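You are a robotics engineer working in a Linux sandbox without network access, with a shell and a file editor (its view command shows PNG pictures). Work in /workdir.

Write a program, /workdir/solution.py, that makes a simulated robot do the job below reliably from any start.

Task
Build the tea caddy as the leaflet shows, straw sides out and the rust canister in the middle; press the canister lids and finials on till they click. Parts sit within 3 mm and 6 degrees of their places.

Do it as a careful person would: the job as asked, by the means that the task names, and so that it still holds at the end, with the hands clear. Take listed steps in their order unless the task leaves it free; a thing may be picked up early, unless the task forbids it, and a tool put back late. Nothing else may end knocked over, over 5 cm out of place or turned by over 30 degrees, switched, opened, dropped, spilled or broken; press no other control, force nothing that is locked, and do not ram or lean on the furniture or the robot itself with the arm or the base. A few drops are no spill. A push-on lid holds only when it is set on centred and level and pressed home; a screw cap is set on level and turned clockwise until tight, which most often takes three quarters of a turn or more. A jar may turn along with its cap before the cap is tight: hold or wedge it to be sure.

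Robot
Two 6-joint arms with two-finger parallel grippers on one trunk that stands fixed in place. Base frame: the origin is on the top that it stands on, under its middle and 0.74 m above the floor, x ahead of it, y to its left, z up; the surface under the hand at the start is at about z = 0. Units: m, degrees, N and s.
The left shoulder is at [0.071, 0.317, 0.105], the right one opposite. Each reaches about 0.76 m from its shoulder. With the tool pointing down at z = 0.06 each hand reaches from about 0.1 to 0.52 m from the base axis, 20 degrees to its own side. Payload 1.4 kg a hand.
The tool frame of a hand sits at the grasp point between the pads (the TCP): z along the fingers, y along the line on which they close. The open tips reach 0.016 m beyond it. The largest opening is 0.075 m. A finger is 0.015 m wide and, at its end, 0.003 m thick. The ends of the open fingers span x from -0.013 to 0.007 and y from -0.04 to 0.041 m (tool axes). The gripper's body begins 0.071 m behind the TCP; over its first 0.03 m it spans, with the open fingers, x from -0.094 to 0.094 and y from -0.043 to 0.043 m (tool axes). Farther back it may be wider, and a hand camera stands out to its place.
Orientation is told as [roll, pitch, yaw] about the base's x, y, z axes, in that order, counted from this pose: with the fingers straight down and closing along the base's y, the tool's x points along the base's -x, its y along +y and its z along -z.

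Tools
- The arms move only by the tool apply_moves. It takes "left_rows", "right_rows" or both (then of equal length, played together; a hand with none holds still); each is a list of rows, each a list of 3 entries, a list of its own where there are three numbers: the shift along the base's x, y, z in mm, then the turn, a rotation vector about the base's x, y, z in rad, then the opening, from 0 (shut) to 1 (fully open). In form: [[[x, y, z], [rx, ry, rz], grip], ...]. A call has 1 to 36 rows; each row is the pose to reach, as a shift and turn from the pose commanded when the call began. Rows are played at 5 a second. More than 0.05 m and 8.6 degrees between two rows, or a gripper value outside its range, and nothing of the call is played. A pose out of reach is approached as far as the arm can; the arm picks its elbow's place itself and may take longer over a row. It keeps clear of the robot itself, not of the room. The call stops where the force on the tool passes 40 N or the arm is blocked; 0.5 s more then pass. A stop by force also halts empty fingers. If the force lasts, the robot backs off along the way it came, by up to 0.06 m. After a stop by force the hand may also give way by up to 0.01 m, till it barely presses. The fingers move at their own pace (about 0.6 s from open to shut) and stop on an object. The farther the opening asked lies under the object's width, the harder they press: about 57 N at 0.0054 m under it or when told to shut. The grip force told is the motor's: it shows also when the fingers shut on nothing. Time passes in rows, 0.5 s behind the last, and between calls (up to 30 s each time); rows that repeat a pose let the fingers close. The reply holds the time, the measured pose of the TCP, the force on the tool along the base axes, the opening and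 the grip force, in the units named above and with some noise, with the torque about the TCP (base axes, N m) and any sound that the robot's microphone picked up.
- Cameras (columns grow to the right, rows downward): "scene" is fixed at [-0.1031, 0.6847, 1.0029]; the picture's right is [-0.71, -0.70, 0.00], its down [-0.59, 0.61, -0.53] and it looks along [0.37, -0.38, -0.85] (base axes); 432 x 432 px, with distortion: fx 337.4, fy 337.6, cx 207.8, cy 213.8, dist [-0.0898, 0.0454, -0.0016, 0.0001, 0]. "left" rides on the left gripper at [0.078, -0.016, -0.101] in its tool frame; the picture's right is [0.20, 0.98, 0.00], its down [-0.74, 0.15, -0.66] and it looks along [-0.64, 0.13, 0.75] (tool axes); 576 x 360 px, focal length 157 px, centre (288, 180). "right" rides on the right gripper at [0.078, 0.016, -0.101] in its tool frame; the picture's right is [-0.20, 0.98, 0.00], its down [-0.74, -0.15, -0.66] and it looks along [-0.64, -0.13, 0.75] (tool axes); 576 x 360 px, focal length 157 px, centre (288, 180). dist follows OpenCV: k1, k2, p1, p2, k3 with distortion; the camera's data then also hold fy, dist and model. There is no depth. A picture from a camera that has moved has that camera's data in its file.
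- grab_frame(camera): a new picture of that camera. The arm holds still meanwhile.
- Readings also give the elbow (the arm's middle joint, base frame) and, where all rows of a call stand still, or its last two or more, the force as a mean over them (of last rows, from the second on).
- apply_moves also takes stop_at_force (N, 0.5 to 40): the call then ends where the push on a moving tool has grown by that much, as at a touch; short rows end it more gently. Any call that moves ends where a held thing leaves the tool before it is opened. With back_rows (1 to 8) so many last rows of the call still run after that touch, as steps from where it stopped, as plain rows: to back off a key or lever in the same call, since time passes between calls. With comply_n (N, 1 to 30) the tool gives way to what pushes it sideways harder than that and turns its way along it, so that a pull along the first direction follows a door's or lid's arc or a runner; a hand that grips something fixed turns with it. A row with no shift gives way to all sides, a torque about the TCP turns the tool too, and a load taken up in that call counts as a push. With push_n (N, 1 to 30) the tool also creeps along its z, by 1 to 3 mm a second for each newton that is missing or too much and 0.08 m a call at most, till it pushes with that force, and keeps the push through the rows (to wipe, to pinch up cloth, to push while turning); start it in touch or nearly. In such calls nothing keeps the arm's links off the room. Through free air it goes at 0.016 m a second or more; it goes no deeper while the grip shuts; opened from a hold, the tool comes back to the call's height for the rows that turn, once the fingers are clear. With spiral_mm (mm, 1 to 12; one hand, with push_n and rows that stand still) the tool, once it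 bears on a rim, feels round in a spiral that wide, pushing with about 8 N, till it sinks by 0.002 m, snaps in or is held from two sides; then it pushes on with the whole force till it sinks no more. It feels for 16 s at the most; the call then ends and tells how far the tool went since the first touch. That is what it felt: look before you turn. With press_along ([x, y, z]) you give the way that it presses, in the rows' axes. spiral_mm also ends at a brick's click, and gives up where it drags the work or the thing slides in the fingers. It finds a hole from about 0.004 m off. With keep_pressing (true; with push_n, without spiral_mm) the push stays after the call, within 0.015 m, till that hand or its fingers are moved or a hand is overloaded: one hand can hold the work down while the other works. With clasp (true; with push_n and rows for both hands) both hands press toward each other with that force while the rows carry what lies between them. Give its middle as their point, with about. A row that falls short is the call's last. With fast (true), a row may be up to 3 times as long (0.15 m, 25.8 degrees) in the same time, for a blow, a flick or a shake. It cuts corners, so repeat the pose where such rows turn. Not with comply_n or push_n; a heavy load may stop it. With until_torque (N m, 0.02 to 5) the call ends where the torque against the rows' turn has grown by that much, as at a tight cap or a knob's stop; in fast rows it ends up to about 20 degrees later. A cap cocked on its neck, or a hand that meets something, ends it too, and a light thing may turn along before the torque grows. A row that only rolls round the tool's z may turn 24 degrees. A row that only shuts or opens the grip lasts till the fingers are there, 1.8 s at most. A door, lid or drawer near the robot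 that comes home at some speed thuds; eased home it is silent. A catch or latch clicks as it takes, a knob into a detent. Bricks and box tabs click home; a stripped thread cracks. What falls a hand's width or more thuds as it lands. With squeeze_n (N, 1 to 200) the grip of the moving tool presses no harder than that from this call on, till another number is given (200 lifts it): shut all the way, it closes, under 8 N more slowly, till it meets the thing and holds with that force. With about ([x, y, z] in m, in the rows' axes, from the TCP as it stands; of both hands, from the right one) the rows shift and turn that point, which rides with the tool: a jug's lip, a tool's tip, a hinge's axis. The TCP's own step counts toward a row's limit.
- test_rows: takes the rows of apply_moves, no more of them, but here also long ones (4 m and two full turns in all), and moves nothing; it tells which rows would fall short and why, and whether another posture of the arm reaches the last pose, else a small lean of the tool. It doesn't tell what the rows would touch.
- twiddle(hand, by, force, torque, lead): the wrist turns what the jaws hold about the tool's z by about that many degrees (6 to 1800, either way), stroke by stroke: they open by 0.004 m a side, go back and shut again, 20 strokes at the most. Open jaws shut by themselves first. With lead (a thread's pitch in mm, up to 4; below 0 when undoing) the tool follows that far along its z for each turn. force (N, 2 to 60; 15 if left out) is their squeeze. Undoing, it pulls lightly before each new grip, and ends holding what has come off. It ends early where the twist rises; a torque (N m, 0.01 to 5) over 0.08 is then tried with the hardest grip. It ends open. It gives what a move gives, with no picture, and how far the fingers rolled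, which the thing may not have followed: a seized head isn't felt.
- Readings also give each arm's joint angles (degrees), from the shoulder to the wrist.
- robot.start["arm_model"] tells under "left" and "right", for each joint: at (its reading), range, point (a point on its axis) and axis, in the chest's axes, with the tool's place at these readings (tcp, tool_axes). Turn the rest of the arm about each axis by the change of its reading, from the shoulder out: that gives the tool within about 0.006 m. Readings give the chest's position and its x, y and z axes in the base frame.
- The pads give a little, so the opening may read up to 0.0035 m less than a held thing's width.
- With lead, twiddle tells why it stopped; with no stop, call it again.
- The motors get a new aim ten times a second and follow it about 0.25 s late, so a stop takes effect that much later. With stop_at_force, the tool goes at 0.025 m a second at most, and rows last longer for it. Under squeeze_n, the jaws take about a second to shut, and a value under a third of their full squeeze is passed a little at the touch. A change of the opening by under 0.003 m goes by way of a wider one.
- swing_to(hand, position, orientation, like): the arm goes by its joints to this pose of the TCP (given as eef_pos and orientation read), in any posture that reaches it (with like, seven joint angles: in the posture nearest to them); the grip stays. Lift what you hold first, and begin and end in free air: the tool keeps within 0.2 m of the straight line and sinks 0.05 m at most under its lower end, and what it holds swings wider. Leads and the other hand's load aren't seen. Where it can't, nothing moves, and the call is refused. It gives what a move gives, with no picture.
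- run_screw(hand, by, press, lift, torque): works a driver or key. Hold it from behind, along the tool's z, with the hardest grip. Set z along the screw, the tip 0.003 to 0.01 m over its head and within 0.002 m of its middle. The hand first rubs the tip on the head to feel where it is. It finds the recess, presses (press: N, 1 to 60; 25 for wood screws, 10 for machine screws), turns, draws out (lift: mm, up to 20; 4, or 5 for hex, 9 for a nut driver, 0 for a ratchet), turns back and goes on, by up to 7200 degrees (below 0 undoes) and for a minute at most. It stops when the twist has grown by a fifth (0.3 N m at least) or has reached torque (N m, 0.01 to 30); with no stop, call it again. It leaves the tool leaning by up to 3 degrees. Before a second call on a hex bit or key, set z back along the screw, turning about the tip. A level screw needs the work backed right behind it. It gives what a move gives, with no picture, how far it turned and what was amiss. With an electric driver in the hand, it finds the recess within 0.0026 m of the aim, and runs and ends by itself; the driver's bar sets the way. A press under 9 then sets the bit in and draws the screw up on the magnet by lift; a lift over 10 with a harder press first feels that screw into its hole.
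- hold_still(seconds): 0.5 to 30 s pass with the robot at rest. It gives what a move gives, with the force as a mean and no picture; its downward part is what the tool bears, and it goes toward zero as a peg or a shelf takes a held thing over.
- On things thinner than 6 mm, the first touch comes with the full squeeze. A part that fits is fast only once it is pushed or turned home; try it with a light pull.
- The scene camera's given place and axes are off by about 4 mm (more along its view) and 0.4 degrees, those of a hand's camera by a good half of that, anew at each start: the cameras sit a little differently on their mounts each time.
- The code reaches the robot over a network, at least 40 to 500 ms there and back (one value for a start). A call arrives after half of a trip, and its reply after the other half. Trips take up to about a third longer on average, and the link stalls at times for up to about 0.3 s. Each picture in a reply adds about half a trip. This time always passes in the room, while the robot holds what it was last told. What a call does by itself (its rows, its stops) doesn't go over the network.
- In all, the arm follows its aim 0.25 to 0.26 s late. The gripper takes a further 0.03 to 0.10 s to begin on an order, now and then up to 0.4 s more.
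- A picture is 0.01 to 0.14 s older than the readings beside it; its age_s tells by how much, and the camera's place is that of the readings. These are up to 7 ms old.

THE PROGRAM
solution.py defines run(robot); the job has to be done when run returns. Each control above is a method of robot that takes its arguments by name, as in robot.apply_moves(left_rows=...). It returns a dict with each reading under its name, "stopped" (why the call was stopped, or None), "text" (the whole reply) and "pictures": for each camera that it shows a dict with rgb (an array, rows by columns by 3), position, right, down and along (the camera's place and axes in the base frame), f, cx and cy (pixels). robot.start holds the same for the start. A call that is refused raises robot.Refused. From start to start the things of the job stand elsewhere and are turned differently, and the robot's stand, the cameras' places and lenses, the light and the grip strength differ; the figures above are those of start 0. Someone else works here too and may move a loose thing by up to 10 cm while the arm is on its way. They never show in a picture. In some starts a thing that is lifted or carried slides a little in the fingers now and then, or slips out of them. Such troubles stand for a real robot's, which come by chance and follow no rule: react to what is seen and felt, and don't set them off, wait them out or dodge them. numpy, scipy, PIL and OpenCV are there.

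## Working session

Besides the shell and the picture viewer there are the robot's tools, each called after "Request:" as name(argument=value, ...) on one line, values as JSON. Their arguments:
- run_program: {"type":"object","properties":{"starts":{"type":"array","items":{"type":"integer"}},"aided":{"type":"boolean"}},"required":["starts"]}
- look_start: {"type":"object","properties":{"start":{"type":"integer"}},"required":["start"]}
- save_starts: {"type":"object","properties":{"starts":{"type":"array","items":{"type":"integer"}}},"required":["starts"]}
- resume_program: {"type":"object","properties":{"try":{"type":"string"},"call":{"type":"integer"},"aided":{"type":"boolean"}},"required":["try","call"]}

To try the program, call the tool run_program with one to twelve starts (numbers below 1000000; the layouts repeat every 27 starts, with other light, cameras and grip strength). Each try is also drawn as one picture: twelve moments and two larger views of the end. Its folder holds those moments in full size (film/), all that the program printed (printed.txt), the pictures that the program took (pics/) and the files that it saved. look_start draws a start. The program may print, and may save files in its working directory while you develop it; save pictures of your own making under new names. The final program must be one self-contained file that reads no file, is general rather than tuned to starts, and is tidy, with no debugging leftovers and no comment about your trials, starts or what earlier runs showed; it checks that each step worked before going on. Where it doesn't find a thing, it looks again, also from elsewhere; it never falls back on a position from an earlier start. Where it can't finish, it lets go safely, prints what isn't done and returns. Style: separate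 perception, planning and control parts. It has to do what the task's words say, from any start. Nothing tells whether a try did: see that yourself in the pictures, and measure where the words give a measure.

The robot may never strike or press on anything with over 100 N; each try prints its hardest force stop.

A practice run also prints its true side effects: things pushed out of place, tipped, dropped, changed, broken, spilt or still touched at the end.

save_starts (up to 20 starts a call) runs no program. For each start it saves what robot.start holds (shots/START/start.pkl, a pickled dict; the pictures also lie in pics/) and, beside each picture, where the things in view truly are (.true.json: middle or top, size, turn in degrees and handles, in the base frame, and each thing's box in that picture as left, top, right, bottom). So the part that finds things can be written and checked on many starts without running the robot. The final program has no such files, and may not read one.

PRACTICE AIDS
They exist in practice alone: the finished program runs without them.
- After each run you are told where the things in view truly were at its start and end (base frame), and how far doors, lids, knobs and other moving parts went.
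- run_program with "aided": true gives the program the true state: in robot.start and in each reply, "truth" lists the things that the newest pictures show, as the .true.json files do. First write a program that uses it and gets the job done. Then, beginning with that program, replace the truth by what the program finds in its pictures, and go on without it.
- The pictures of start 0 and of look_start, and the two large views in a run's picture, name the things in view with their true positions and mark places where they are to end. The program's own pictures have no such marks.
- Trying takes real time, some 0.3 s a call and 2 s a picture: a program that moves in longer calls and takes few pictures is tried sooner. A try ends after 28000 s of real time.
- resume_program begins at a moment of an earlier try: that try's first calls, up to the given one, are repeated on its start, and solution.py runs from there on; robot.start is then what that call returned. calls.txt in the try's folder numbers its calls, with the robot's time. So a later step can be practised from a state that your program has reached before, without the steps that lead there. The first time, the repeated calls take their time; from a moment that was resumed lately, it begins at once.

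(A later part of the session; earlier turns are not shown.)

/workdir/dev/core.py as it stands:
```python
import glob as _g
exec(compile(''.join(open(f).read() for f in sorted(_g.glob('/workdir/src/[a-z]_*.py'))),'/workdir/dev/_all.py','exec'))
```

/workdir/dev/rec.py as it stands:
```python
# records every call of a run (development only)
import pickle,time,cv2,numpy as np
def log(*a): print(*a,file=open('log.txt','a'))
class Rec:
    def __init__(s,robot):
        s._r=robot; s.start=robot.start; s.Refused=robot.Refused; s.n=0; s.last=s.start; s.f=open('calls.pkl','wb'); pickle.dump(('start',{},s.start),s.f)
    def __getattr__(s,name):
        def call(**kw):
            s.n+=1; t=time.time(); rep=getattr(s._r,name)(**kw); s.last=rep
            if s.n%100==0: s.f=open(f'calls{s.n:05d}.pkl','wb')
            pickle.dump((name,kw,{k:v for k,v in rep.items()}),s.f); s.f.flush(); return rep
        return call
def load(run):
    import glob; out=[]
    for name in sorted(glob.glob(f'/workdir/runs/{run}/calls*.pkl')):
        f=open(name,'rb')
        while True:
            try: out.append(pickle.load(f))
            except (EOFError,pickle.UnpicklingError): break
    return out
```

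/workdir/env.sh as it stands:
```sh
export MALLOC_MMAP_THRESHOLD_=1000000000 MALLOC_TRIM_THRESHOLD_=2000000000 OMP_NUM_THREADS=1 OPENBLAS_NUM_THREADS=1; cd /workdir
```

```bash
cd /workdir; cat src/j_hands.py
```

```text
# =============================================================================
# Control: taking parts and setting them down
# =============================================================================

PARKED = [np.array([swing, -25, 95, 75, 90, 0]) * DEG for swing in (-70, -40, -10, 10)]


class Builder:
    """Takes parts, sets them down and presses them home, looking before and after each."""

    def __init__(self, robot):
        self.scene = Scene(robot.start)
        self.arms = {side: Arm(robot, self.scene, side) for side in self.scene.hands}

    def look(self, arm):
        picture = arm.look()
        if not arm.load:
            self.scene.observe(picture, [arm.hand.gripper])
        self.scene.observe(picture)
        return picture

    def confirm(self, arm, thing):
        """Looks whether a thing, and what the hand holds, are about where they are thought to be."""
        scene, picture, root = self.scene, self.look(arm), thing.root
        for spread in (in_grip(1, 0.1, 4, 4, 0.3), in_grip(6, 0.1, 10, 15, 1)):
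            if arm.load and arm.load.seen is False:
                scene.retry(picture, arm.load, arm.load, spread, arm.hand.hanging)
                trace("slipped? %s" % arm.load.seen)
        if root is arm.load:
            return
        pile = scene.riding_on(root)
        for level in (3, 10):
            if scene.missed(root):
                plainest = max((thing for thing in pile if thing.seen is False), key=lambda thing: thing.showing)
                if scene.retry(picture, plainest, root, spreads(level, 0, 0, level / 2)):
                    scene.observe(picture, pile)
                trace("shifted? %s %s" % (root.kind.name, not scene.missed(root)))
        if scene.missed(root):
            raise Lost(root)

    def park(self, arm):
        """Draws an arm in and swings it aside, as far as the room allows."""
        for posture in PARKED:
            if size(arm.hand.angles - posture) < 0.2:
                return
            if arm.room().clearance(posture)[0] > Room.MARGIN:
                with contextlib.suppress(Trouble):
                    return arm.travel(posture)

    def make_way(self, arm):
        for other in self.arms.values():
            if other is not arm and not other.load:
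                self.park(other)

    def take(self, move):
        arm, thing, grip, width = self.arms[move.side], move.thing, move.grip, move.width
        hand, stood = arm.hand, thing.pose

        def tool(height):
            return withdrawn(off_the_table(thing.pose @ grip), height, stood)

        self.make_way(arm)
        arm.reach(tool(Options.RISE), 0.125)
        arm.grip(width + 2 * Options.BERTH)
        self.confirm(arm, thing)
        trace("above", self, arm, thing, hand.pose)
        arm.reach(tool(Options.RISE))
        self.confirm(arm, thing)
        trace("take", self, arm, thing, tool(Options.RISE))
        arm.settle(tool(Options.RISE), 2 * MM)
        arm.slide(tool(0.002))
        self.confirm(arm, thing)
        trace("take0", self, arm, thing, tool(0))
        arm.settle(tool(0), 1.1 * MM)
        arm.grip(0)
        trace("gripped", self, arm, thing, tool(0))
        if not max(width - 5 * MM, 0.4 * width) < hand.width < width + 2 * MM:
            arm.grip(width + 2 * Options.BERTH)
            raise Lost(thing.root)
        local = inverse(hand.pose) @ thing.pose
        across = local[:3, :3] @ grip[:3, 1]
        local = nudged(local @ grip, np.r_[0, 0, 0, np.cross(across, (0, 1, 0))])
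        local[1, 3] = 0
        self.scene.put(thing, hand.pose @ local @ inverse(grip), in_grip(0.5, 0.2, 0.4, 0.7, 0.4), hand, hand.hanging)
        arm.load, arm.idle_droop, thing.width = thing, arm.droop, width
        arm.slide(raised(hand.pose, 0.006), 0.003, free=False)
        arm.slide(withdrawn(hand.pose, 0.02, stood), 0.006)
        self.look(arm)
        trace("lifted", self, arm, thing, hand.pose)

    def set_down(self, arm, seat):
        """Puts the held thing on a seat, lets go, and notes whether it sits there."""
        fitting = Fitting(self, arm, seat)
        fitting.approach()
        fitting.insert()
        thing = seat.part = self.release(arm, seat.base)
        miss = inverse(seat.pose) @ thing.pose @ inverse(fitting.spin)
        trace("off seat", self, arm, thing, gap(np.eye(4), miss))
        seat.done = seat.clicks or size(miss[:3, 3]) < 3 * MM
        if seat.done and seat.on:
            pose = seat.pose @ upright(*np.clip(miss[:2, 3], -MM, MM), 0, yaw_of(miss)) @ fitting.spin
            self.scene.put(thing, pose, spreads(0.35, 0.15, 0.25, 1), seat.base)

    def release(self, arm, base=None):
        thing = arm.let_go()
        arm.opening = min(thing.width + 2 * Options.GAP, OPEN)
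        arm.play([arm.hand.angles + arm.droop])
        self.scene.put(thing, thing.pose, spreads(0.6, 1, 1, 1.5) if base else spreads(1, 1, 1, 1.5), base)
        trace("opened", self, arm, thing, arm.hand.pose)
        top = (apply(thing.pose, thing.shape.balls[:, :3])[:, 2] + thing.shape.balls[:, 3]).max()
        arm.lift(max(top + 0.022 - arm.hand.pose[2, 3], 0.03))
        picture = self.look(arm)
        if thing.seen is False:
            self.scene.retry(picture, thing, thing, spreads(3, 6, 4, 4))
        trace("left", self, arm, thing, arm.hand.pose)
        return thing


class Fitting:
    """Brings a held part down onto its seat. Where it snags, it is lifted, looked at and tried a little aside."""
    TRIES = 20

    def __init__(self, builder, arm, seat):
        self.builder, self.scene, self.arm, self.seat, self.part, self.spin = builder, builder.scene, arm, seat, arm.load, None

    def goal(self, height):
        return self.seat.entry if height > 0.03 else self.seat.pose

    def tool(self, height, peck=(0, 0, 0)):
        """The pose of the tool with the part at this height over its seat, shifted and turned by the peck."""
        return raised(self.goal(height) @ upright(*peck[:2], 0, peck[2]) @ self.spin, height) @ inverse(self.part.local)

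    @property
    def height(self):
        return self.part.pose[2, 3] - (self.seat.pose @ self.spin)[2, 3]

    def check(self, slide):
        """Looks at the part and the seat, allowing for the part having slid so far (mm) in the fingers."""
        self.scene.loosen(self.part, in_grip(slide / 5, 0, slide, slide, slide / 5), self.arm.hand.hanging)
        self.builder.confirm(self.arm, self.seat.base or self.part)

    def press(self, force):
        self.arm.press(force, apply(self.part.pose, self.part.shape.centre))
        trace("press %d" % force, self.builder, self.arm, self.part, self.tool(0))

    def approach(self):
        for _ in range(3):
            self.spin = best_spin(self.scene, self.part, self.seat)
            if self.spin is None:
                raise Trouble("the " + self.part.kind.name + " is held so that it cannot be put in")
            meant = self.tool(0)
            self.arm.reach(self.tool(self.seat.hover), meant[2, 3] - self.seat.pose[2, 3] + (0.11 if self.seat.on else 0.06))
            self.check(0.8)
            trace("above", self.builder, self.arm, self.part, self.arm.hand.pose)
            if size(gap(meant, self.tool(0)) * (1, 1, 1, 0.2, 0.2, 0.2)) < 0.01:
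                break
        self.arm.reach(self.tool(self.seat.hover))

    def twist(self):
        """Turns a round part by one step, since it may fit better in another turn."""
        turns = self.part.kind.turns
        costs = Options.to_set(self.scene, self.seat, [self.part], self.part).costs[self.arm.side][:, 0]
        now = abs(turns - self.spin).sum((1, 2)).argmin()
        step = min((now - 1, (now + 1) % len(turns)), key=costs.__getitem__)
        if np.isfinite(costs[step]):
            self.spin = turns[step]

    def insert(self):
        self.arm.clicked = False
        for catch in self.seat.catches:
            pecks = [Pecks(self.part.kind.feet) for _ in range(1 + self.part.kind.round)]
            for count, peck in enumerate(itertools.cycle(pecks)):
                if self.enter(catch, peck.best(), count > 0):
                    break
                if count == self.TRIES:
                    raise Trouble("the " + self.part.kind.name + " does not go in")
                miss = inverse(self.goal(catch)) @ self.part.pose @ inverse(self.spin)
                peck.failed((*miss[:2, 3], yaw_of(miss)))
                if self.part.kind.round:
                    self.twist()
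        if not self.seat.on:
            self.arm.slide(self.tool(0.003), 0.005)
            self.arm.slide(self.tool(-0.001), 0.002, free=False)
        self.press(0.5)
        self.builder.look(self.arm)
        trace("seated", self.builder, self.arm, self.part, self.tool(0))

    def enter(self, catch, peck, again):
        """One try at passing a catch; after the last catch, at going home."""
        arm, free = self.arm, catch == self.seat.catches[0]
        if again:
            self.scene.loosen(self.seat.base.root, spreads(0.3, 0, 0, 0.2))
            arm.slide(raised(arm.hand.pose, catch + 0.003 - self.height), 0.003, free=False)
        if again or free:
            arm.slide(self.tool(catch + 0.004, peck), 0.004, free)
            self.check(0.2)
            trace("entry", self.builder, arm, self.part, self.tool(catch + 0.004, peck))
        feet = apply(self.part.local @ inverse(self.spin), self.part.kind.feet)
        arm.settle(self.tool(catch + 0.003, peck), 0.8 * MM, feet, 4 if free else 1, free)
        trace("entry2", self.builder, arm, self.part, self.tool(catch + 0.003, peck))
        passed = max(catch - 0.0025, catch / 2)
        arm.slide(self.tool(catch - 0.006, peck), 0.002, free=False)
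        trace("down %.1f" % (catch / MM), self.builder, arm, self.part, self.tool(catch))
        if self.height > passed and not arm.clicked:
            self.press(3)
        if self.height > passed and not arm.clicked:
            self.builder.look(arm)
            trace("stuck", self.builder, arm, self.part, self.tool(catch))
            return False
        return catch > self.seat.catches[-1] or self.go_home()

    def go_home(self):
        arm, seat = self.arm, self.seat
        if self.height > 0.006:
            arm.slide(self.tool(0.003), 0.004, free=False)
            trace("down 3", self.builder, arm, self.part, self.tool(0))
        if self.height > 0.001 and not arm.clicked:
            arm.slide(self.tool(-0.002), 0.002, free=False)
            trace("down -2", self.builder, arm, self.part, self.tool(0))
        for force in (4, 8, 13, 19) if seat.clicks else (3, 6):
            if not arm.clicked and (seat.clicks or self.height > 1.5 * MM):
                self.press(force)
                self.scene.loosen(seat.base.root, spreads(0.3, 0, 0, 0.2))
        if seat.clicks and not arm.clicked:
            self.press(0)
        return arm.clicked if seat.clicks else self.height < 2.5 * MM
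```

```bash
cd /workdir; cat src/k_job.py; cat dev/tr.py
```

```text
# =============================================================================
# The job
# =============================================================================

VIEWS = [("left", posture) for posture in (
    (-90, -20, 100, 80, 40, 80), (-60, -10, 110, 70, 50, 100), (-40, -10, 90, 80, 40, 100), (-40, -20, 120, 80, 50, 80),
    (20, -20, 100, 80, 100, 50), (50, -30, 100, 70, 100, -100), (-20, 10, 90, 80, 130, -80), (-70, -20, 100, 80, 70, -80))] \
    + [("right", posture) for posture in (
        (20, 0, 90, 80, 40, 20), (-60, 0, 100, 80, 40, 100), (-30, -30, 110, 70, 60, -90), (70, -10, 100, 80, 130, -100))]
ELSEWHERE = np.array([(0.45, 0.0), (0.4, 0.5), (0.4, -0.3), (0.62, 0.25), (0.2, 0.1), (0.2, 0.6)])
LARGE = [LEAFLETS, COLLARS, SUNBURSTS, FULL_RACKS]
SMALL = CANISTERS + [CAPS] * 3 + [POSTS] * 4 + [FINIALS] * 4
ON_TABLE = spreads(3, 0.05, 0.03, 2)
IN_RACK = spreads(0.7, 0.2, 0.5, 0.5)


class Job(Builder):
    PATIENCE = 16

    def __init__(self, robot):
        super().__init__(robot)
        self.pictures, self.plinth, self.steps = [], None, None
        self.lost, self.errand, self.whim, self.draws = [], None, 0, np.random.default_rng(0)
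        self.trouble = Trouble("the part does not get to its place")

    def refit(self):
        """Fits the arms' errors and all places anew to the pictures of the survey; if an arm goes astray, in another order."""
        pictures, astray = self.pictures, []
        for _ in range(4):
            for hand in astray:
                hand.forget()
                pictures = sorted(pictures, key=lambda picture: picture.hand is hand and self.draws.random())
            self.scene.distrust_hands()
            for thing in self.scene.things:
                self.scene.put(thing, thing.pose, ON_TABLE)
            self.scene.review(pictures)
            astray = [hand for hand in self.scene.hands.values()
                      if sum(picture.agreement for picture in pictures if picture.hand is hand) < 0]
            if not astray:
                break
            trace("astray %s" % [hand.side for hand in astray])

    def missing(self, kinds):
        kinds = list(kinds)
        for thing in self.scene.things:
            if thing.kind in kinds:
                kinds.remove(thing.kind)
        return kinds

    def find(self, kinds):
        """Looks for those of these kinds that are still missing. Gives the spots that need a closer look."""
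        if not self.missing(kinds):
            return []
        search = Search(self.pictures, self.scene.things)
        for kind, pose in search.share_out(self.missing(kinds)):
            self.scene.put(Thing(kind), pose, ON_TABLE)
        self.refit()
        return search.doubtful

    def take_bearings(self):
        guesses = [(*guess, picture) for picture in self.pictures for guess in Search([picture]).guesses(PLINTH, PLINTHS.rests[0], 1)]
        _, pose, first = max(guesses, key=lambda guess: guess[0])
        self.plinth = self.scene.put(Thing(PLINTHS), pose, spreads(12, 0.05, 0.03, 5))
        self.scene.review([first] + self.pictures)
        self.refit()
        self.find([LEAFLETS])
        self.find_walls()

    def find_walls(self):
        """One wall is taken to stand right behind the leaflet's prop; the one beside it is looked for."""
        for thing in self.scene.things:
            if thing.kind is LEAFLETS:
                walls = [thing.pose @ upright(0.19), wall_beyond(self.pictures, thing.pose @ upright(-0.3, 0.3, 0, np.pi / 2))]
                self.scene.walls = [(pose, WALL) for pose in walls if pose is not None]

    def view_from(self, arm, posture):
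        """A list with the picture from this posture, or an empty one if there is no way there."""
        if arm.hand.pose[2, 3] < 0.14:
            arm.rise(0.17)
        try:
            arm.travel(posture, [(np.eye(4), CLUTTER)])
        except Lost:
            raise
        except Trouble as trouble:
            trace("skip view %s" % trouble)
            return []
        return [self.look(arm)]

    def views_of(self, spot, count):
        for arm in self.arms.values():
            arm.rise(0.15)
        arm = min(self.arms.values(), key=lambda arm: size(spot - arm.hand.chain.foot) - 0.15 * bool(arm.load))
        self.make_way(arm)
        postures = viewpoints(arm.room([(np.eye(4), CLUTTER)]), np.r_[spot, 0], count, self.draws)
        return [picture for posture in postures for picture in self.view_from(arm, posture)]

    def survey(self):
        for side, posture in VIEWS:
            self.pictures += self.view_from(self.arms[side], np.array(posture) * DEG)
            if len(self.pictures) == 4:
                self.take_bearings()
        self.scene.things = [self.plinth]
        self.refit()
        doubtful = self.find(LARGE) + self.find(SMALL)
        for spot in ELSEWHERE:
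            if self.missing(LARGE + SMALL):
                trace("looking again for %s" % [kind.name for kind in self.missing(LARGE + SMALL)])
                for place in doubtful[:1] + [spot]:
                    self.pictures += self.views_of(place, 2)
                doubtful = self.find(LARGE) + self.find(SMALL)
        self.find_walls()
        for thing in list(self.scene.things):
            if thing.kind is FULL_RACKS:
                thing.kind, thing.shape = RACKS, RACK
                for kind, pose in SLOTS:
                    self.scene.put(Thing(kind), thing.pose @ pose, IN_RACK, thing)
        self.read_colours()
        self.steps = caddy(self.plinth)
        trace("found %d" % len(self.scene.things))

    def read_colours(self):
        """Tells the canisters apart, and each panel's straw side from its back, by hue alone."""
        share = functools.cache(functools.partial(share_seen, self.pictures, self.scene.things))
        canisters = [thing for thing in self.scene.things if thing.kind in CANISTERS]
        kinds = max(itertools.permutations(CANISTERS), key=lambda kinds: sum(
            share(thing, thing.shape.hull[0].stuff, kind.shape.hull[0].stuff) for thing, kind in zip(canisters, kinds)))
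        for thing, kind in zip(canisters, kinds):
            trace("recoloured" * (thing.kind is not kind))
            thing.kind, thing.shape = kind, kind.shape
        for thing in self.scene.things:
            if thing.kind in PANELS.values() and share(thing, BACK, TEAL) > share(thing, TEAL, TEAL) + 0.04:
                trace("flipped")
                self.scene.put(thing, thing.pose @ upright(yaw=np.pi), IN_RACK, thing.parent)

    def look_for(self, thing):
        """Finds a thing again that is not where it was: near there first, then farther afield."""
        scene, spot, pictures = self.scene, thing.pose[:2, 3], []
        pile = scene.riding_on(thing)
        kind = piled(thing, pile) if len(pile) > 1 else thing.kind
        scene.things = [other for other in scene.things if other not in pile]
        try:
            for place, span, count in [(spot, 0.14, 3), (spot, 0.25, 3)] + [(place, 0.5, 2) for place in ELSEWHERE]:
                pictures += self.views_of(place, count)
                for _, pose in Search(pictures, scene.things, place - span, place + span).share_out([kind]):
                    scene.things += pile
                    scene.put(thing, pose, ON_TABLE)
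                    scene.review(pictures, pile)
                    trace("found again %s at %s from %s" % (kind.name, pose[:3, 3] / MM, spot / MM))
                    return
        finally:
            scene.things += [other for other in pile if other not in scene.things]
        raise Hopeless("the " + kind.name + " is nowhere to be seen")

    def put_aside(self, arm):
        """Frees a hand by setting what it holds on the open table."""
        arm.rise(0.15)
        for pose in itertools.islice(free_places(self.scene, arm.load, [arm.side]), 60):
            seat = Seat(arm.load.kind, pose, [])
            if best_spin(self.scene, arm.load, seat) is not None:
                return self.set_down(arm, seat)
        raise Trouble("no place for the " + arm.load.kind.name)

    def advance(self, seats):
        """Makes one move towards filling these seats."""
        if self.lost:
            self.look_for(self.lost[-1])
            self.lost.pop()
            return
        for arm in self.arms.values():
            if arm.load:
                seat, self.errand = self.errand, None
                return self.set_down(arm, seat) if seat else self.put_aside(arm)
        trace("checkpoint", self)
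        astray = [seat for seat in seats if seat.part]
        used = [seat.part for _, others in self.steps for seat in others]
        things = [thing for thing in self.scene.things if thing not in used and any(thing.kind is seat.kind for seat in seats)]
        things, seats = ([astray[0].part], astray[:1]) if astray else (things, seats)
        move = plan(self.scene, things, seats, self.whim, self.draws)
        trace("move", self, move)
        if move is None:
            raise Trouble("neither hand can bring the part to its place")
        self.take(move)
        self.errand = move.seat
        for seat in astray[:1]:
            seat.part = None

    def build(self):
        for _, seats in self.steps:
            while not all(seat.done for seat in seats):
                self.fill_one([seat for seat in seats if not seat.done])
        trace("checkpoint", self)

    def fill_one(self, seats):
        """Goes on, in spite of troubles, until one more of these seats is filled."""
        self.whim = 0
        for _ in range(self.PATIENCE):
            errand = self.errand
            try:
                self.advance(seats)
            except Hopeless:
                raise
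            except Lost as lost:
                trace("TROUBLE %s" % lost)
                self.lost += [lost.thing] * (lost.thing not in self.lost)
                self.errand, self.trouble = errand, lost
            except Trouble as trouble:
                trace("TROUBLE %s" % trouble)
                self.whim, self.trouble = self.whim + 1, trouble
            if any(seat.done for seat in seats):
                return
        raise self.trouble

    def clear_away(self):
        """Puts down what is held, and takes both hands clear."""
        for arm in sorted(self.arms.values(), key=lambda arm: arm.hand.pose[2, 3]):
            for action in (self.put_aside, self.lower, self.lift_clear, self.park):
                with contextlib.suppress(Trouble):
                    if arm.load or action in (self.lift_clear, self.park):
                        action(arm)

    def lower(self, arm):
        """Sets what a hand holds on whatever is beneath it."""
        while arm.hand.pose[2, 3] > 0.015 and arm.force[2] < 5:
            arm.slide(raised(arm.hand.pose, -0.005), free=False)
        self.release(arm)

    def lift_clear(self, arm):
        arm.rise(0.17)

    def left_undone(self):
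        return [name for name, seats in self.steps if not all(seat.done for seat in seats)] if self.steps else ["everything"]


def run(robot):
    job = Job(robot)
    try:
        job.survey()
        job.build()
    except Trouble as trouble:
        print("Cannot go on:", trouble)
    job.clear_away()
    undone = dict.fromkeys(job.left_undone())
    print("Not done: " + ", ".join(undone) if undone else "The tea caddy is built.")
# tracing, recording and checkpoints for development runs
import glob,core,pickle,copyreg,time,os,numpy as np,cv2,traceback
from core import *
from rec import Rec,log
from dv import overlay
np.set_printoptions(linewidth=220,suppress=True,precision=1,floatmode='fixed')
KINDS={k.name:k for k in [v for v in vars(core).values() if isinstance(v,Kind)]+CANISTERS+list(PANELS.values())}
def kind_named(n): return KINDS[n]
copyreg.pickle(Kind,lambda k:(kind_named,(k.name,)))
R=None; LAST={}; COUNT=[]
_look=Arm.look
def look(self): p=_look(self); LAST[self.side]=p; p.n=R.n; return p
Arm.look=look
def sd(sc,a,b):
    n=len(sc.doubt); J=np.linalg.solve(pivot(a.pose[:3,3]),a.sway(n)-b.sway(n)); return np.sqrt(np.diag(J@sc.doubt@J.T))*np.r_[[1000]*3,[1/DEG]*3]
def trace(tag,job=None,arm=None,thing=None,pose=None):
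    U=np.r_[[1000]*3,[1/DEG]*3]
    if tag=='checkpoint':
        rb={s:(a.robot,a.reply) for s,a in job.arms.items()}; P=job.pictures; job.pictures=[]
        for a in job.arms.values(): a.robot=None; a.reply={k:v for k,v in a.reply.items() if k!='pictures'}
        pickle.dump(job,open(f'cp{R.n}.pkl','wb')); job.pictures=P; np.savetxt(f'cp{R.n}.key',key(R.last))
        for s,a in job.arms.items(): a.robot,a.reply=rb[s]
        log(f'== checkpoint {R.n} t={max(a.reply.get("time",0) for a in job.arms.values()):.0f} cpu={time.process_time():.0f} real={time.time()-T0:.0f}'); return
    if not tag: return
    if tag.startswith('TROUBLE'):
        COUNT.append(tag)
        if len(COUNT)>7 or time.time()-T0>2700: log(R.n,tag); raise Hopeless('dev guard')
    if tag=='move':
        m=arm; log('move',m and (m.side,m.thing.kind.name,(m.thing.pose[:3,3]*1000).round(),'to',(m.seat.pose[:3,3]*1000).round(),'relay'*(not m.seat.on),'cost %.1f lean %.0f'%(m.cost,np.degrees(np.arccos(-m.grip[2,2].clip(-1,1)))))); return
    if thing is None: log(R.n,tag); return
    if pose.shape==(6,): log(R.n,tag,pose*U); return
    h=arm.hand; e=gap(pose@thing.local,h.pose@thing.local) if arm.load is thing else gap(pose,h.pose); s=f'{R.n} {tag:9s} err {e*U} F {arm.force.round().astype(int)} w {h.width*1000:.1f}'
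    p=LAST.get(arm.side)
    if p is not None and p.n==R.n:
        L=getattr(thing,'last',{}); s+=f" seen {thing.seen} {L.get('share',0):.2f}/{L.get('contrast',0):.2f}/{L.get('chi',0):.0f}/n{L.get('n',0)}"
        if arm.load is thing: s+=f" in {thing.local[:3,3]*1000} sd {sd(job.scene,thing,job.plinth)[:3]} pl {job.plinth.seen}"
        miss=[t.kind.name for t in job.scene.things if t.seen is False and size(t.pose[:3,3]-h.pose[:3,3])<.2]
        if miss: s+=' miss '+','.join(miss)
        os.makedirs('ov',exist_ok=True); cv2.imwrite(f'ov/{R.n:04d}.jpg',overlay(job.scene,p,4,apply(thing.pose,thing.shape.centre),70,[t for t in job.scene.bodies(p) if size(t.pose[:3,3]-h.pose[:3,3])<.2],f'{R.n} {tag}'),[1,92])
        pickle.dump((p.n,arm.side,p.camera,h.pose,h.width,[(t.kind.name,t.pose,t is arm.load) for t in job.scene.things]),open('views.pkl','ab'))
    else:
        t=arm.reply['text']; extra=[l for l in t.split('\n') if not any(l.startswith(k) for k in ('time','left_','right_','chest'))]
        if extra: s+=' | '+' / '.join(extra)[:260]
    log(s)
core.trace=trace
def key(r): return 1000*(np.r_[[*r['pictures'].values()][0]['position'],[*r['pictures'].values()][0]['along']] if 'taken' in r else np.r_[r['left_eef_pos'],r['right_eef_pos']])
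def refresh(job):
    for t in job.scene.things: t.shape=t.kind.shape
    new=caddy(job.plinth)
    for (_,A),(_,B) in zip(job.steps,new):
        for a,b in zip(A,B):
            b.part,b.done=a.part,a.done
            if a.done: a.part.local[2,3]+=b.local[2,3]-a.local[2,3]
    job.steps=new; fresh=Job.__new__(Job)
    for k,v in dict(trouble=Trouble('x'),whim=0).items(): job.__dict__.setdefault(k,v)
def start(robot,then=None):
    global R,T0
    R=Rec(robot); T0=time.time()
    try:
        if robot.start.get('time',9)>1:
            ns=sorted(glob.glob('/workdir/runs/*/cp*.key'),reverse=True); f=min(ns,key=lambda f:round(size(np.loadtxt(f)-key(robot.start)),1))
            log('resuming',f); job=pickle.load(open(f[:-3]+'pkl','rb')); R.n=int(f.split('/cp')[1][:-4]); refresh(job)
            for a in job.arms.values(): a.robot=R
        else: job=Job(R)
        try:
            if not job.steps: job.survey()
            (then or Job.build)(job)
        except Trouble as e: log('GAVE UP',e)
        job.clear_away(); log('undone',job.left_undone()); print('undone',job.left_undone())
    except Exception: log(traceback.format_exc()); print(traceback.format_exc()[-300:])
```

```bash
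cd /workdir; . ./env.sh; ls dev; ls runs | tail -12; cat dev/lg.sh; cat dev/rp.py; cat dev/pj.py; cat dev/rec.py; bash dev/lg.sh 019_start32 . 200 | head -150
```

```text
G.pkl
__pycache__
ba.py
ba2.py
calls.py
cl.py
collect2.py
core.py
crops.py
cs.py
d1.py
d2.py
dv.py
ed.py
ex.py
fa.py
fa2.py
fb.py
fc.py
fd.py
fg.py
fric1.py
fric2.py
geo.py
jt.py
kin.py
ks.py
lf.py
lg.sh
ov.py
pj.py
pl.py
pshapes.py
pv.py
rec.py
rp.py
st.py
sv.py
t1.py
t10.py
t2.py
t3.py
t4.py
t5.py
t6.py
t7.py
t8.py
t9.py
tr.py
tx.py
views.py
why.py
017_start6
017_start7
017_start8
017_start9
018_start12
018_start18
018_start20
018_start23
019_start32
019_start45
019_start50
019_start56
# lg.sh run pattern: filtered log
sed -e 's/ | \(left\|right\) joints allow[^/]*//' -e 's/\.0, /,/g' -e 's/array//g' /workdir/runs/$1/log.txt | grep -E "${2:-.}" | cut -c1-${3:-190}
# replays the survey of a run through the present perception
from dv import *
import core,tr
from rec import load
class Replay:
    def __init__(s,run): s.C=load(run); s.start=s.C[0][2]; s.i=0; s.Refused=Exception
    def apply_moves(s,**kw):
        j=s.i
        while s.C[j+1][0]=='apply_moves': j+=1
        side='left' if 'left_rows' in kw else 'right'
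        while j>0 and not(s.C[j][0]=='apply_moves' and side+'_rows' in s.C[j][1]): j-=1
        return s.C[j][2]
    def grab_frame(s,camera):
        s.i+=1
        while s.C[s.i][0]!='grab_frame': s.i+=1
        return s.C[s.i][2]
def surveyed(run):
    core.trace=lambda *a:None; R=Replay(run); R.n=0; tr.R=R; job=Job(R)
    def view_from(arm,posture):
        rep=R.apply_moves(**{arm.side+'_rows':0}); job.scene.follow(arm.hand,arm.hand.read(rep)); return [job.look(arm)]
    job.view_from=view_from; return job
if __name__=='__main__':
    so=Search.share_out
    def share_out(self,wanted):
        f=so(self,wanted); print(' '.join(f'{k.name[:8]}:{a:.2f}'+('(lying)' if p[2,2]<.9 else '') for (k,p),a in zip(f,getattr(self,'scores',[]))))
        if len(f)<len(wanted): print('  REJ',[(round(s,2),k.name,(p[:2,3]*1000).round()) for s,k,p in sorted(self.tested,key=lambda c:-c[0])[:5]])
        return f
    Search.share_out=share_out
    for run in sys.argv[1:]:
        print(run); job=surveyed(run); job.survey(); pickle.dump((job.scene,job.pictures),open(f'/tmp/sv_{run}.pkl','wb'))
# planning-only check from a run's first checkpoint: pj.py run...
from dv import *
import tr,glob,core
core.trace=lambda *a:None
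def job_of(run,n=None):
    f=sorted(glob.glob(f'/workdir/runs/{run}/cp*.pkl'),key=lambda f:int(f.split('/cp')[1][:-4]))[0] if n is None else f'/workdir/runs/{run}/cp{n}.pkl'
    job=pickle.load(open(f,'rb')); tr.refresh(job); return job
if __name__=='__main__':
  for run in sys.argv[1:]:
    job=job_of(run); sc=job.scene; out=[]; t0=time.time(); used=set(); sp1=spreads(1,1,1,1)
    for h in sc.hands.values(): h.take((PARKED[0],np.zeros(6),OPEN))
    for name,seats in job.steps:
        seats=list(seats); o=[]
        while seats:
            things=[t for t in sc.things if t.kind in [x.kind for x in seats] and t not in used]
            m=plan(sc,things,seats,0,job.draws)
            if m is None or len(o)>12:
                o.append('FAIL[%s|%s]'%tuple(','.join('%.0f'%min(v.min() for v in O.costs.values()) for O in L) for L in ([Options.to_take(sc,t,t.pose) for t in things],[Options.to_set(sc,x) for x in seats])))
                x=seats.pop(); t=[t for t in things if t.kind is x.kind][0]; x.part=sc.put(t,x.pose,sp1); used.add(t); continue
            l1=np.degrees(np.arccos(-(m.thing.pose@m.grip)[2,2].clip(-1,1)))
            o.append(f"{m.side[0]}{l1:.0f}{'' if m.seat.on else '~' if m.thing in things else '!'}{'d'*bool(m.width==.033)}{'_'*bool(abs(m.seat.pose[2,2])<.5)}:{m.cost:.0f}")
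            h=sc.hands[m.side]; tool=off_the_table(m.thing.pose@m.grip); arm=job.arms[m.side]
            room=Room(sc,h,m.width+.014); goal=h.angles_for(withdrawn(tool,Options.RISE,m.thing.pose))[0][0]; hi=room.lofted(goal,.125)
            if room.way_to(hi) is None: o.append('NOWAY1')
            h.take((hi,np.zeros(6),OPEN))
            if room.way_to(goal) is None: o.append('NOWAY2')
            h.take((h.angles_for(withdrawn(tool,.026,m.thing.pose))[0][0],np.zeros(6),OPEN))
            sc.put(m.thing,h.pose@inverse(inverse(m.thing.pose)@tool),sp1,h); m.thing.width=m.width; sp=best_spin(sc,m.thing,m.seat)
            if sp is None: o.append('NOSPIN'); sp=np.eye(4)
            room=Room(sc,h,m.width,m.thing); t0_=m.seat.pose@sp@inverse(m.thing.local); goal=h.angles_for(raised(t0_,m.seat.hover))[0][0]; hi=room.lofted(goal,t0_[2,3]-m.seat.pose[2,3]+(.11 if m.seat.on else .06))
            if room.way_to(hi) is None: o.append('NOWAY3')
            h.take((hi,np.zeros(6),OPEN))
            if room.way_to(goal) is None: o.append('NOWAY4')
            sc.put(m.thing,m.seat.pose@sp,sp1,m.seat.base); h.take((h.angles_for(raised(t0_,.04))[0][0],np.zeros(6),OPEN))
            if m.seat.on: seats.remove(m.seat); m.seat.part=m.thing; used.add(m.thing)
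        out.append(name[-7:]+' '+' '.join(o))
    print(run,len(sc.things),round(time.time()-t0),'|'.join(out).replace('|nisters',''),flush=True)
def pictures_of(run,job,n=40):
    from rec import load
    sc=job.scene; C=load(run); P=[]; last={}
    for nm,kw,rep in C[:n]:
        if nm=='apply_moves': last['left' if 'left_rows' in kw else 'right']=rep
        if nm=='grab_frame':
            h=sc.hands[kw['camera']]; sc.follow(h,h.read(last[h.side])); p=Picture(rep['pictures'][h.side],h); sc.locate(p); P.append(p)
    return P
# records every call of a run (development only)
import pickle,time,cv2,numpy as np
def log(*a): print(*a,file=open('log.txt','a'))
class Rec:
    def __init__(s,robot):
        s._r=robot; s.start=robot.start; s.Refused=robot.Refused; s.n=0; s.last=s.start; s.f=open('calls.pkl','wb'); pickle.dump(('start',{},s.start),s.f)
    def __getattr__(s,name):
        def call(**kw):
            s.n+=1; t=time.time(); rep=getattr(s._r,name)(**kw); s.last=rep
            if s.n%100==0: s.f=open(f'calls{s.n:05d}.pkl','wb')
            pickle.dump((name,kw,{k:v for k,v in rep.items()}),s.f); s.f.flush(); return rep
        return call
def load(run):
    import glob; out=[]
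    for name in sorted(glob.glob(f'/workdir/runs/{run}/calls*.pkl')):
        f=open(name,'rb')
        while True:
            try: out.append(pickle.load(f))
            except (EOFError,pickle.UnpicklingError): break
    return out
26 found 23
== checkpoint 26 t=65 cpu=59 real=180
move ('left', 'teal canister', ([418,484,  0.0]), 'to', ([293,201, 18.0]), '', 'cost 0.0 lean 0')
30 above     err [0.0 0.0 0.0 0.0 0.0 0.0] F [-2 -1 -1] w 54.9 seen True 0.92/0.88/0/n118
32 take      err [-0.0  0.9 -0.9  0.1 -0.5  0.1] F [1 1 1] w 54.9 seen True 0.78/0.71/0/n140
34 take0     err [ 1.5  1.2  2.7  0.1 -0.1  0.2] F [0 0 1] w 54.9 seen True 0.69/0.48/0/n173
36 gripped   err [ 0.7  0.9  0.6 -0.1  0.0 -0.1] F [-2  0 -1] w 39.4
39 lifted    err [0.0 0.0 0.0 0.0 0.0 0.0] F [-3 -2 -1] w 39.4 seen True 0.75/0.48/3/n163 in [ 0.1  0.1 28.4] sd [0.5 0.4 0.5] pl None
41 above     err [0.0 0.0 0.0 0.0 0.0 0.0] F [1 0 0] w 39.4 seen True 0.86/0.69/2/n161 in [-0.3  0.0 28.7] sd [0.3 0.3 0.6] pl True
44 entry     err [-0.5 -0.1  1.2 -0.3 -0.2  0.1] F [-1  1  0] w 39.4 seen True 0.65/0.46/1/n159 in [-0.5 -0.0 28.6] sd [0.3 0.3 0.5] pl True
45 entry2    err [ 0.2 -0.6 -0.4 -0.1 -0.0  0.0] F [-3  2 -1] w 39.4
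46 down 2.9  err [ 0.4 -0.9 -3.5 -0.1 -0.1  0.0] F [ 2 -1  4] w 39.4
47 press 0   err [ 0.1 -1.1 -0.3 -0.1 -0.1  0.0] F [ 0 -1  1] w 39.4
48 seated    err [-0.1 -0.6 -0.3 -0.2 -0.1  0.0] F [ 0 -1  1] w 39.4 seen True 0.66/0.48/0/n139 in [-0.5 -0.1 28.6] sd [0.2 0.3 0.4] pl True
49 opened    err [0.0 0.0 0.0 0.0 0.0 0.0] F [-1  1  0] w 47.6
51 left      err [0.0 0.0 0.0 0.0 0.0 0.0] F [ 0  0 -1] w 47.6 seen True 0.50/0.32/1/n134
51 off seat [-0.0  0.3 -0.3  0.8  0.9  0.0]
== checkpoint 51 t=138 cpu=67 real=278
move ('left', 'rust canister', ([326,619,  0.0]), 'to', ([247,211, 18.0]), '', 'cost 0.0 lean 0')
54 above     err [0.0 0.0 0.0 0.0 0.0 0.0] F [ 1  1 -1] w 54.3 seen True 0.88/0.75/2/n135
56 take      err [ 0.5 -1.3  0.6  0.1 -0.1  0.0] F [-2 -2 -1] w 54.3 seen True 0.88/0.68/1/n137
58 take0     err [ 0.6  0.7  3.6  0.3 -0.3  0.0] F [-5 -5  0] w 54.3 seen True 0.77/0.43/1/n154
61 gripped   err [ 0.1  0.4  0.4 -0.3  0.2  0.0] F [2 2 2] w 39.2
64 lifted    err [0.0 0.0 0.0 0.0 0.0 0.0] F [-2 -1 -2] w 39.2 seen True 0.72/0.46/1/n160 in [-0.2 -0.0 28.2] sd [0.6 0.5 0.7] pl None
66 above     err [0.0 0.0 0.0 0.0 0.0 0.0] F [ 3 -1  0] w 39.2 seen True 0.69/0.55/0/n150 in [-0.3 -0.0 28.0] sd [0.4 0.3 0.5] pl True
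69 slipped? False
69 slipped? True
69 entry     err [-5.8 -0.3  4.1  2.4  5.2 -0.3] F [ 1 -1  1] w 39.2 seen True 0.64/0.44/2/n115 in [ 6.3  0.4 24.7] sd [0.5 0.3 1.0] pl True
73 entry2    err [-1.1  0.7  0.7  0.1  0.1  0.1] F [ 1 -1  2] w 39.2
74 down 2.9  err [-1.0  0.4  3.2  0.0  0.1  0.0] F [ 1 -2 12] w 39.2
75 press 3   err [-0.8  0.8  6.5 -0.0  0.1  0.1] F [-2  0  3] w 39.2
76 stuck     err [-1.4  0.9  3.7  0.1  0.1  0.1] F [-2  0  3] w 39.2 seen False 0.27/0.28/0/n134 in [ 6.3  0.4 24.6] sd [0.6 0.3 0.9] pl True miss rust canister
79 slipped? False
79 slipped? False
79 entry     err [-2.0  3.3 -0.1  0.4  0.3  0.4] F [-2  0  2] w 39.2 seen False 0.33/0.31/0/n129 in [ 6.3  0.4 24.6] sd [0.6 0.4 1.0] pl True miss rust canister
83 entry2    err [-1.3  1.8  1.2  0.3  0.1  0.2] F [-2  2  3] w 39.2
84 down 2.9  err [-1.0  1.4  3.6  0.4  0.1  0.0] F [-1  0 11] w 39.2
85 press 3   err [-0.8  1.7  6.9  0.4 -0.1  0.0] F [1 0 5] w 39.2
86 stuck     err [-0.7  2.6  3.9  0.5 -0.0  0.2] F [1 0 5] w 39.2 seen False 0.32/0.27/0/n128 in [ 6.3  0.4 24.6] sd [0.6 0.4 1.0] pl True miss rust canister
89 slipped? True
89 entry     err [-4.6 -0.6 -2.2  1.5  6.7 -0.7] F [ 1 -1  2] w 39.2 seen True 0.55/0.45/7/n129 in [11.0  0.5 26.3] sd [0.5 0.3 1.0] pl True
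93 entry2    err [-2.9 -0.4 -1.4 -0.1  0.7  0.1] F [-2  0 -2] w 39.2
94 down 2.9  err [-2.8  0.2  0.4  0.0  0.7 -0.3] F [-5  2  6] w 39.2
95 press 3   err [-3.2  0.2  3.4  0.0  0.8 -0.2] F [-2  0  3] w 39.2
96 stuck     err [-3.4 -0.2  0.9 -0.1 -0.0 -0.3] F [-2  0  3] w 39.2 seen True 0.61/0.43/2/n129 in [10.5  0.6 26.0] sd [0.5 0.2 0.8] pl True
99 slipped? False
99 slipped? False
99 entry     err [-1.4  4.7 -1.8  1.4  0.2  0.3] F [-2  1 -1] w 39.2 seen False 0.38/0.32/1/n122 in [10.6  0.6 25.9] sd [0.4 0.3 0.8] pl True miss rust canister
103 entry2    err [-1.7  1.6 -0.7  0.4  0.5  0.1] F [2 0 1] w 39.2
104 down 2.9  err [-2.5  0.2  0.2  0.1  0.6  0.1] F [-3  1  8] w 39.2
105 press 3   err [-2.6  0.3  3.4  0.2  0.5  0.1] F [-1  0  3] w 39.2
106 stuck     err [-2.7  0.5  0.7  0.3  0.7 -0.1] F [-1  0  3] w 39.2 seen True 0.60/0.48/1/n125 in [10.8  0.6 26.0] sd [0.4 0.2 0.7] pl True
109 slipped? False
109 slipped? False
109 entry     err [-4.1 -4.3 -1.5 -0.9  1.0 -1.0] F [-2  0  0] w 39.2 seen False 0.30/0.31/1/n132 in [10.8  0.6 26.0] sd [0.4 0.2 0.7] pl True miss rust canister
113 entry2    err [-2.5 -0.3 -0.5 -0.1  0.5 -0.1] F [-4  0  1] w 39.2
114 down 2.9  err [-2.6  0.6  0.3  0.1  0.5 -0.1] F [-3  0  7] w 39.2
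115 press 3   err [-2.5  1.5  3.3  0.3  0.4 -0.1] F [-1  0  0] w 39.2
116 stuck     err [-3.0  0.7  0.6  0.1  0.3 -0.2] F [-1  0  0] w 39.2 seen True 0.64/0.46/0/n128 in [10.7  0.5 26.0] sd [0.4 0.2 0.6] pl True
119 slipped? False
119 slipped? False
119 entry     err [-0.7  8.3 -0.9  1.9  0.2  1.1] F [-4  2  0] w 39.2 seen False 0.37/0.31/1/n125 in [10.7  0.5 25.9] sd [0.4 0.2 0.7] pl True miss rust canister
123 entry2    err [-1.8  1.7 -0.4  0.4  0.4  0.2] F [-2  1  0] w 39.2
124 down 2.9  err [-1.9  1.2  0.5  0.5  0.4 -0.1] F [-2  0  8] w 39.2
125 press 3   err [-1.8  1.4  3.8  0.5  0.3 -0.1] F [-2  1  4] w 39.2
126 stuck     err [-2.0  1.9  1.0  0.6  0.3 -0.2] F [-2  1  4] w 39.2 seen False 0.37/0.40/0/n127 in [10.7  0.5 25.9] sd [0.4 0.2 0.7] pl True miss rust canister
129 slipped? False
129 slipped? False
129 entry     err [-3.3 -5.2  0.1 -1.4  0.6 -0.9] F [-5 -1  0] w 39.2 seen False 0.32/0.29/1/n133 in [10.7  0.5 25.9] sd [0.4 0.2 0.7] pl True miss teal canister,rust canister
133 entry2    err [ 0.5 -0.8  0.1 -0.1 -0.2  0.1] F [-2 -1  1] w 39.2
134 down 2.9  err [ 0.7 -0.9  1.1 -0.1 -0.2 -0.1] F [-4  2  7] w 39.2
135 press 3   err [ 0.6 -0.9  4.3 -0.2 -0.3 -0.2] F [-2  1  3] w 39.2
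136 stuck     err [ 0.4 -1.4  1.5 -0.2 -0.2 -0.3] F [-2  1  3] w 39.2 seen False 0.36/0.31/0/n137 in [10.7  0.5 25.9] sd [0.4 0.3 0.7] pl False miss plinth,teal canister,rust canister
139 slipped? False
139 slipped? False
139 shifted? plinth False
139 shifted? plinth False
139 TROUBLE the plinth is not where it was
146 found again plinth at [252.2 211.2   0.5] from [248.1 210.9]
148 slipped? False
148 slipped? True
148 above     err [0.0 0.0 0.0 0.0 0.0 0.0] F [-1  1 -2] w 39.2 seen True 0.68/0.52/2/n136 in [ 0.6  0.4 26.4] sd [1.0 0.4 0.9] pl True
150 above     err [0.0 0.0 0.0 0.0 0.0 0.0] F [-4  2 -3] w 39.2 seen True 0.64/0.59/0/n142 in [ 0.8  0.3 26.4] sd [0.6 0.4 0.8] pl True
153 slipped? False
153 slipped? True
153 entry     err [-6.0 -0.0  4.2  1.9  5.0 -0.1] F [ 2 -2  0] w 39.2 seen True 0.63/0.46/2/n125 in [ 7.5  0.5 22.0] sd [0.6 0.3 1.0] pl True
157 entry2    err [-2.2  0.6  2.4 -0.2  0.4  0.2] F [-2 -1  6] w 39.2
158 down 2.9  err [-2.1  0.1  4.6  0.1  0.3 -0.0] F [ 0  0 14] w 39.2
159 press 3   err [-2.2 -0.1  7.9  0.1  0.2 -0.1] F [1 0 7] w 39.2
160 stuck     err [-2.2 -0.0  5.5  0.1  0.3 -0.0] F [1 0 7] w 39.2 seen False 0.28/0.28/0/n140 in [ 7.5  0.5 22.0] sd [0.6 0.3 0.9] pl True miss rust canister
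163 slipped? False
163 slipped? False
163 entry     err [-3.5  4.1  1.7  0.9  0.5  0.3] F [-2  1  3] w 39.2 seen False 0.37/0.27/0/n128 in [ 7.6  0.5 22.0] sd [0.6 0.4 0.9] pl True miss rust canister
167 entry2    err [-2.1  2.6  2.5  0.7  0.2  0.1] F [-4  4 10] w 39.2
168 down 2.9  err [-1.5  2.5  5.1  0.6  0.1 -0.0] F [-2  1 19] w 39.2
169 press 3   err [-1.5  2.4  8.4  0.6  0.0 -0.1] F [-3  2  9] w 39.2
170 stuck     err [-1.4  3.0  5.7  0.8 -0.0 -0.1] F [-3  2  9] w 39.2 seen False 0.31/0.21/0/n128 in [ 7.6  0.5 22.0] sd [0.6 0.4 0.9] pl True miss rust canister
173 slipped? False
173 slipped? False
173 entry     err [-1.0 -2.5  1.6 -0.4 -0.0 -1.2] F [0 2 9] w 39.2 seen False 0.44/0.36/2/n133 in [ 7.6  0.5 22.0] sd [0.6 0.3 0.9] pl True miss rust canister
177 entry2    err [-0.6 -2.1  2.2 -0.7  0.2 -0.0] F [-2  1 11] w 39.2
178 down 2.9  err [-0.5 -2.1  4.7 -0.7  0.1 -0.0] F [ 0  0 19] w 39.2
179 press 3   err [-0.7 -2.5  8.0 -0.7  0.1  0.0] F [-1  0 11] w 39.2
180 stuck     err [-1.1 -3.0  5.5 -0.9  0.1  0.0] F [-1  0 11] w 39.2 seen False 0.29/0.26/0/n133 in [ 7.6  0.5 22.0] sd [0.6 0.3 0.9] pl True miss rust canister
183 slipped? True
183 entry     err [-4.1  2.1 -0.7  1.8  3.7  1.4] F [-3  1 10] w 39.2 seen True 0.60/0.46/2/n126 in [ 9.2  0.3 24.1] sd [0.5 0.3 0.8] pl True
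187 entry2    err [-3.4  1.5 -0.6  0.4  0.8  0.0] F [-4  1  6] w 39.2
188 down 2.9  err [-3.2  1.2  1.7  0.3  0.4 -0.1] F [-3  0 16] w 39.2
189 press 3   err [-3.2  1.4  4.9  0.2  0.3  0.0] F [-3  1 12] w 39.2
190 stuck     err [-3.6  1.0  2.5  0.2  0.4 -0.1] F [-3  1 12] w 39.2 seen True 0.65/0.49/0/n127 in [ 9.5  0.3 23.8] sd [0.4 0.3 0.6] pl True
193 slipped? False
193 slipped? False
193 entry     err [-2.6 -1.8 -1.0 -0.7  0.7 -1.2] F [-4  2  6] w 39.2 seen False 0.55/0.45/1/n124 in [ 9.5  0.3 23.8] sd [0.4 0.2 0.6] pl True miss rust canister
197 entry2    err [-2.3 -0.7 -0.1 -0.3  0.5 -0.0] F [-4  1  7] w 39.2
198 down 2.9  err [-2.3 -0.7  2.3 -0.3  0.5 -0.0] F [-3  1 18] w 39.2
199 press 3   err [-2.5 -0.7  5.6 -0.3  0.4  0.0] F [-2  0 11] w 39.2
200 stuck     err [-2.6 -1.2  2.9 -0.4  0.4 -0.0] F [-2  0 11] w 39.2 seen False 0.36/0.38/0/n130 in [ 9.5  0.3 23.8] sd [0.4 0.2 0.6] pl True miss rust canister
203 slipped? False
203 slipped? False
203 entry     err [-2.2 -1.5 -1.2 -0.3  0.4 -0.5] F [-3 -1  4] w 39.2 seen False 0.24/0.25/0/n137 in [ 9.5  0.3 23.8] sd [0.4 0.2 0.7] pl True miss rust canister
207 entry2    err [-1.8 -1.0 -0.4 -0.3  0.4 -0.1] F [-6 -1  5] w 39.2
208 down 2.9  err [-1.8 -0.9  2.2 -0.2  0.4  0.0] F [-3 -1 16] w 39.2
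209 press 3   err [-1.8 -0.7  5.4 -0.2  0.3 -0.0] F [-2  0 11] w 39.2
210 stuck     err [-2.1 -1.4  2.7 -0.3  0.3 -0.1] F [-2  0 11] w 39.2 seen False 0.37/0.33/0/n131 in [ 9.5  0.3 23.8] sd [0.4 0.2 0.7] pl True miss rust canister
213 slipped? False
213 slipped? False
213 entry     err [-2.7  0.6 -1.1  0.4  0.8  1.6] F [-5 -1  6] w 39.2 seen False 0.62/0.45/1/n135 in [ 9.5  0.3 23.8] sd [0.4 0.2 0.7] pl True miss rust canister
217 entry2    err [-1.9  0.8  0.1  0.3  0.5 -0.0] F [-3 -3  7] w 39.2
218 down 2.9  err [-1.6  0.8  2.5  0.2  0.2 -0.2] F [-4 -3 16] w 39.2
219 press 3   err [-1.7  1.0  5.6  0.2  0.2 -0.2] F [-4 -2 11] w 39.2
220 stuck     err [-1.9  0.4  2.9  0.1  0.2 -0.2] F [-4 -2 11] w 39.2 seen False 0.38/0.36/0/n135 in [ 9.5  0.3 23.8] sd [0.4 0.2 0.7] pl True miss rust canister
223 slipped? True
223 entry     err [-4.4 -1.4 -1.6 -0.5  3.3 -1.9] F [-4 -3  5] w 39.2 seen True 0.62/0.42/2/n128 in [11.8  0.3 23.9] sd [0.5 0.2 0.8] pl True
227 entry2    err [-3.4 -0.1 -1.2  0.1  0.8  0.0] F [-4 -2  4] w 39.2
228 down 2.9  err [-3.5 -0.1  1.3  0.0  0.8  0.0] F [-5 -4 14] w 39.2
229 press 3   err [-3.7 -0.2  4.5 -0.0  0.8  0.1] F [-4 -1  8] w 39.2
230 stuck     err [-3.9 -1.2  1.7  0.0  0.6 -0.2] F [-4 -1  8] w 39.2 seen True 0.69/0.45/0/n123 in [11.7  0.4 23.8] sd [0.4 0.2 0.6] pl True
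233 entry     err [-4.1  1.1 -2.0  0.6  0.9  1.3] F [-6 -1  4] w 39.2 seen True 0.62/0.46/0/n125 in [11.7  0.3 23.9] sd [0.4 0.2 0.6] pl True
237 entry2    err [-3.6  2.1 -0.6  0.4  0.9 -0.3] F [-5  0  1] w 39.2
238 down 2.9  err [-3.4  1.9  1.7  0.6  0.8 -0.1] F [-5 -2 12] w 39.2
239 press 3   err [-3.7  2.0  5.0  0.6  0.5 -0.3] F [-6 -4  5] w 39.2
240 stuck     err [-3.7  1.4  2.1  0.4  0.6 -0.3] F [-6 -4  5] w 39.2 seen True 0.51/0.41/0/n125 in [11.7  0.3 24.0] sd [0.3 0.2 0.5] pl True
243 slipped? False
243 slipped? False
243 entry     err [-2.7  2.5 -1.4  1.2 -0.0 -0.8] F [-3 -2  2] w 39.2 seen False 0.37/0.29/2/n139 in [11.7  0.3 23.9] sd [0.4 0.2 0.5] pl True miss rust canister
247 entry2    err [-2.2  3.0 -0.3  0.7  0.3 -0.2] F [-6  1  4] w 39.2
248 down 2.9  err [-2.3  2.2  1.8  0.5  0.5 -0.2] F [-5  0 13] w 39.2
249 press 3   err [-2.3  2.4  5.1  0.6  0.4 -0.1] F [-2 -2  7] w 39.2
250 stuck     err [-2.8  1.7  2.4  0.5  0.4 -0.3] F [-2 -2  7] w 39.2 seen False 0.36/0.28/0/n129 in [11.7  0.3 23.9] sd [0.3 0.2 0.5] pl True miss rust canister
253 slipped? False
```

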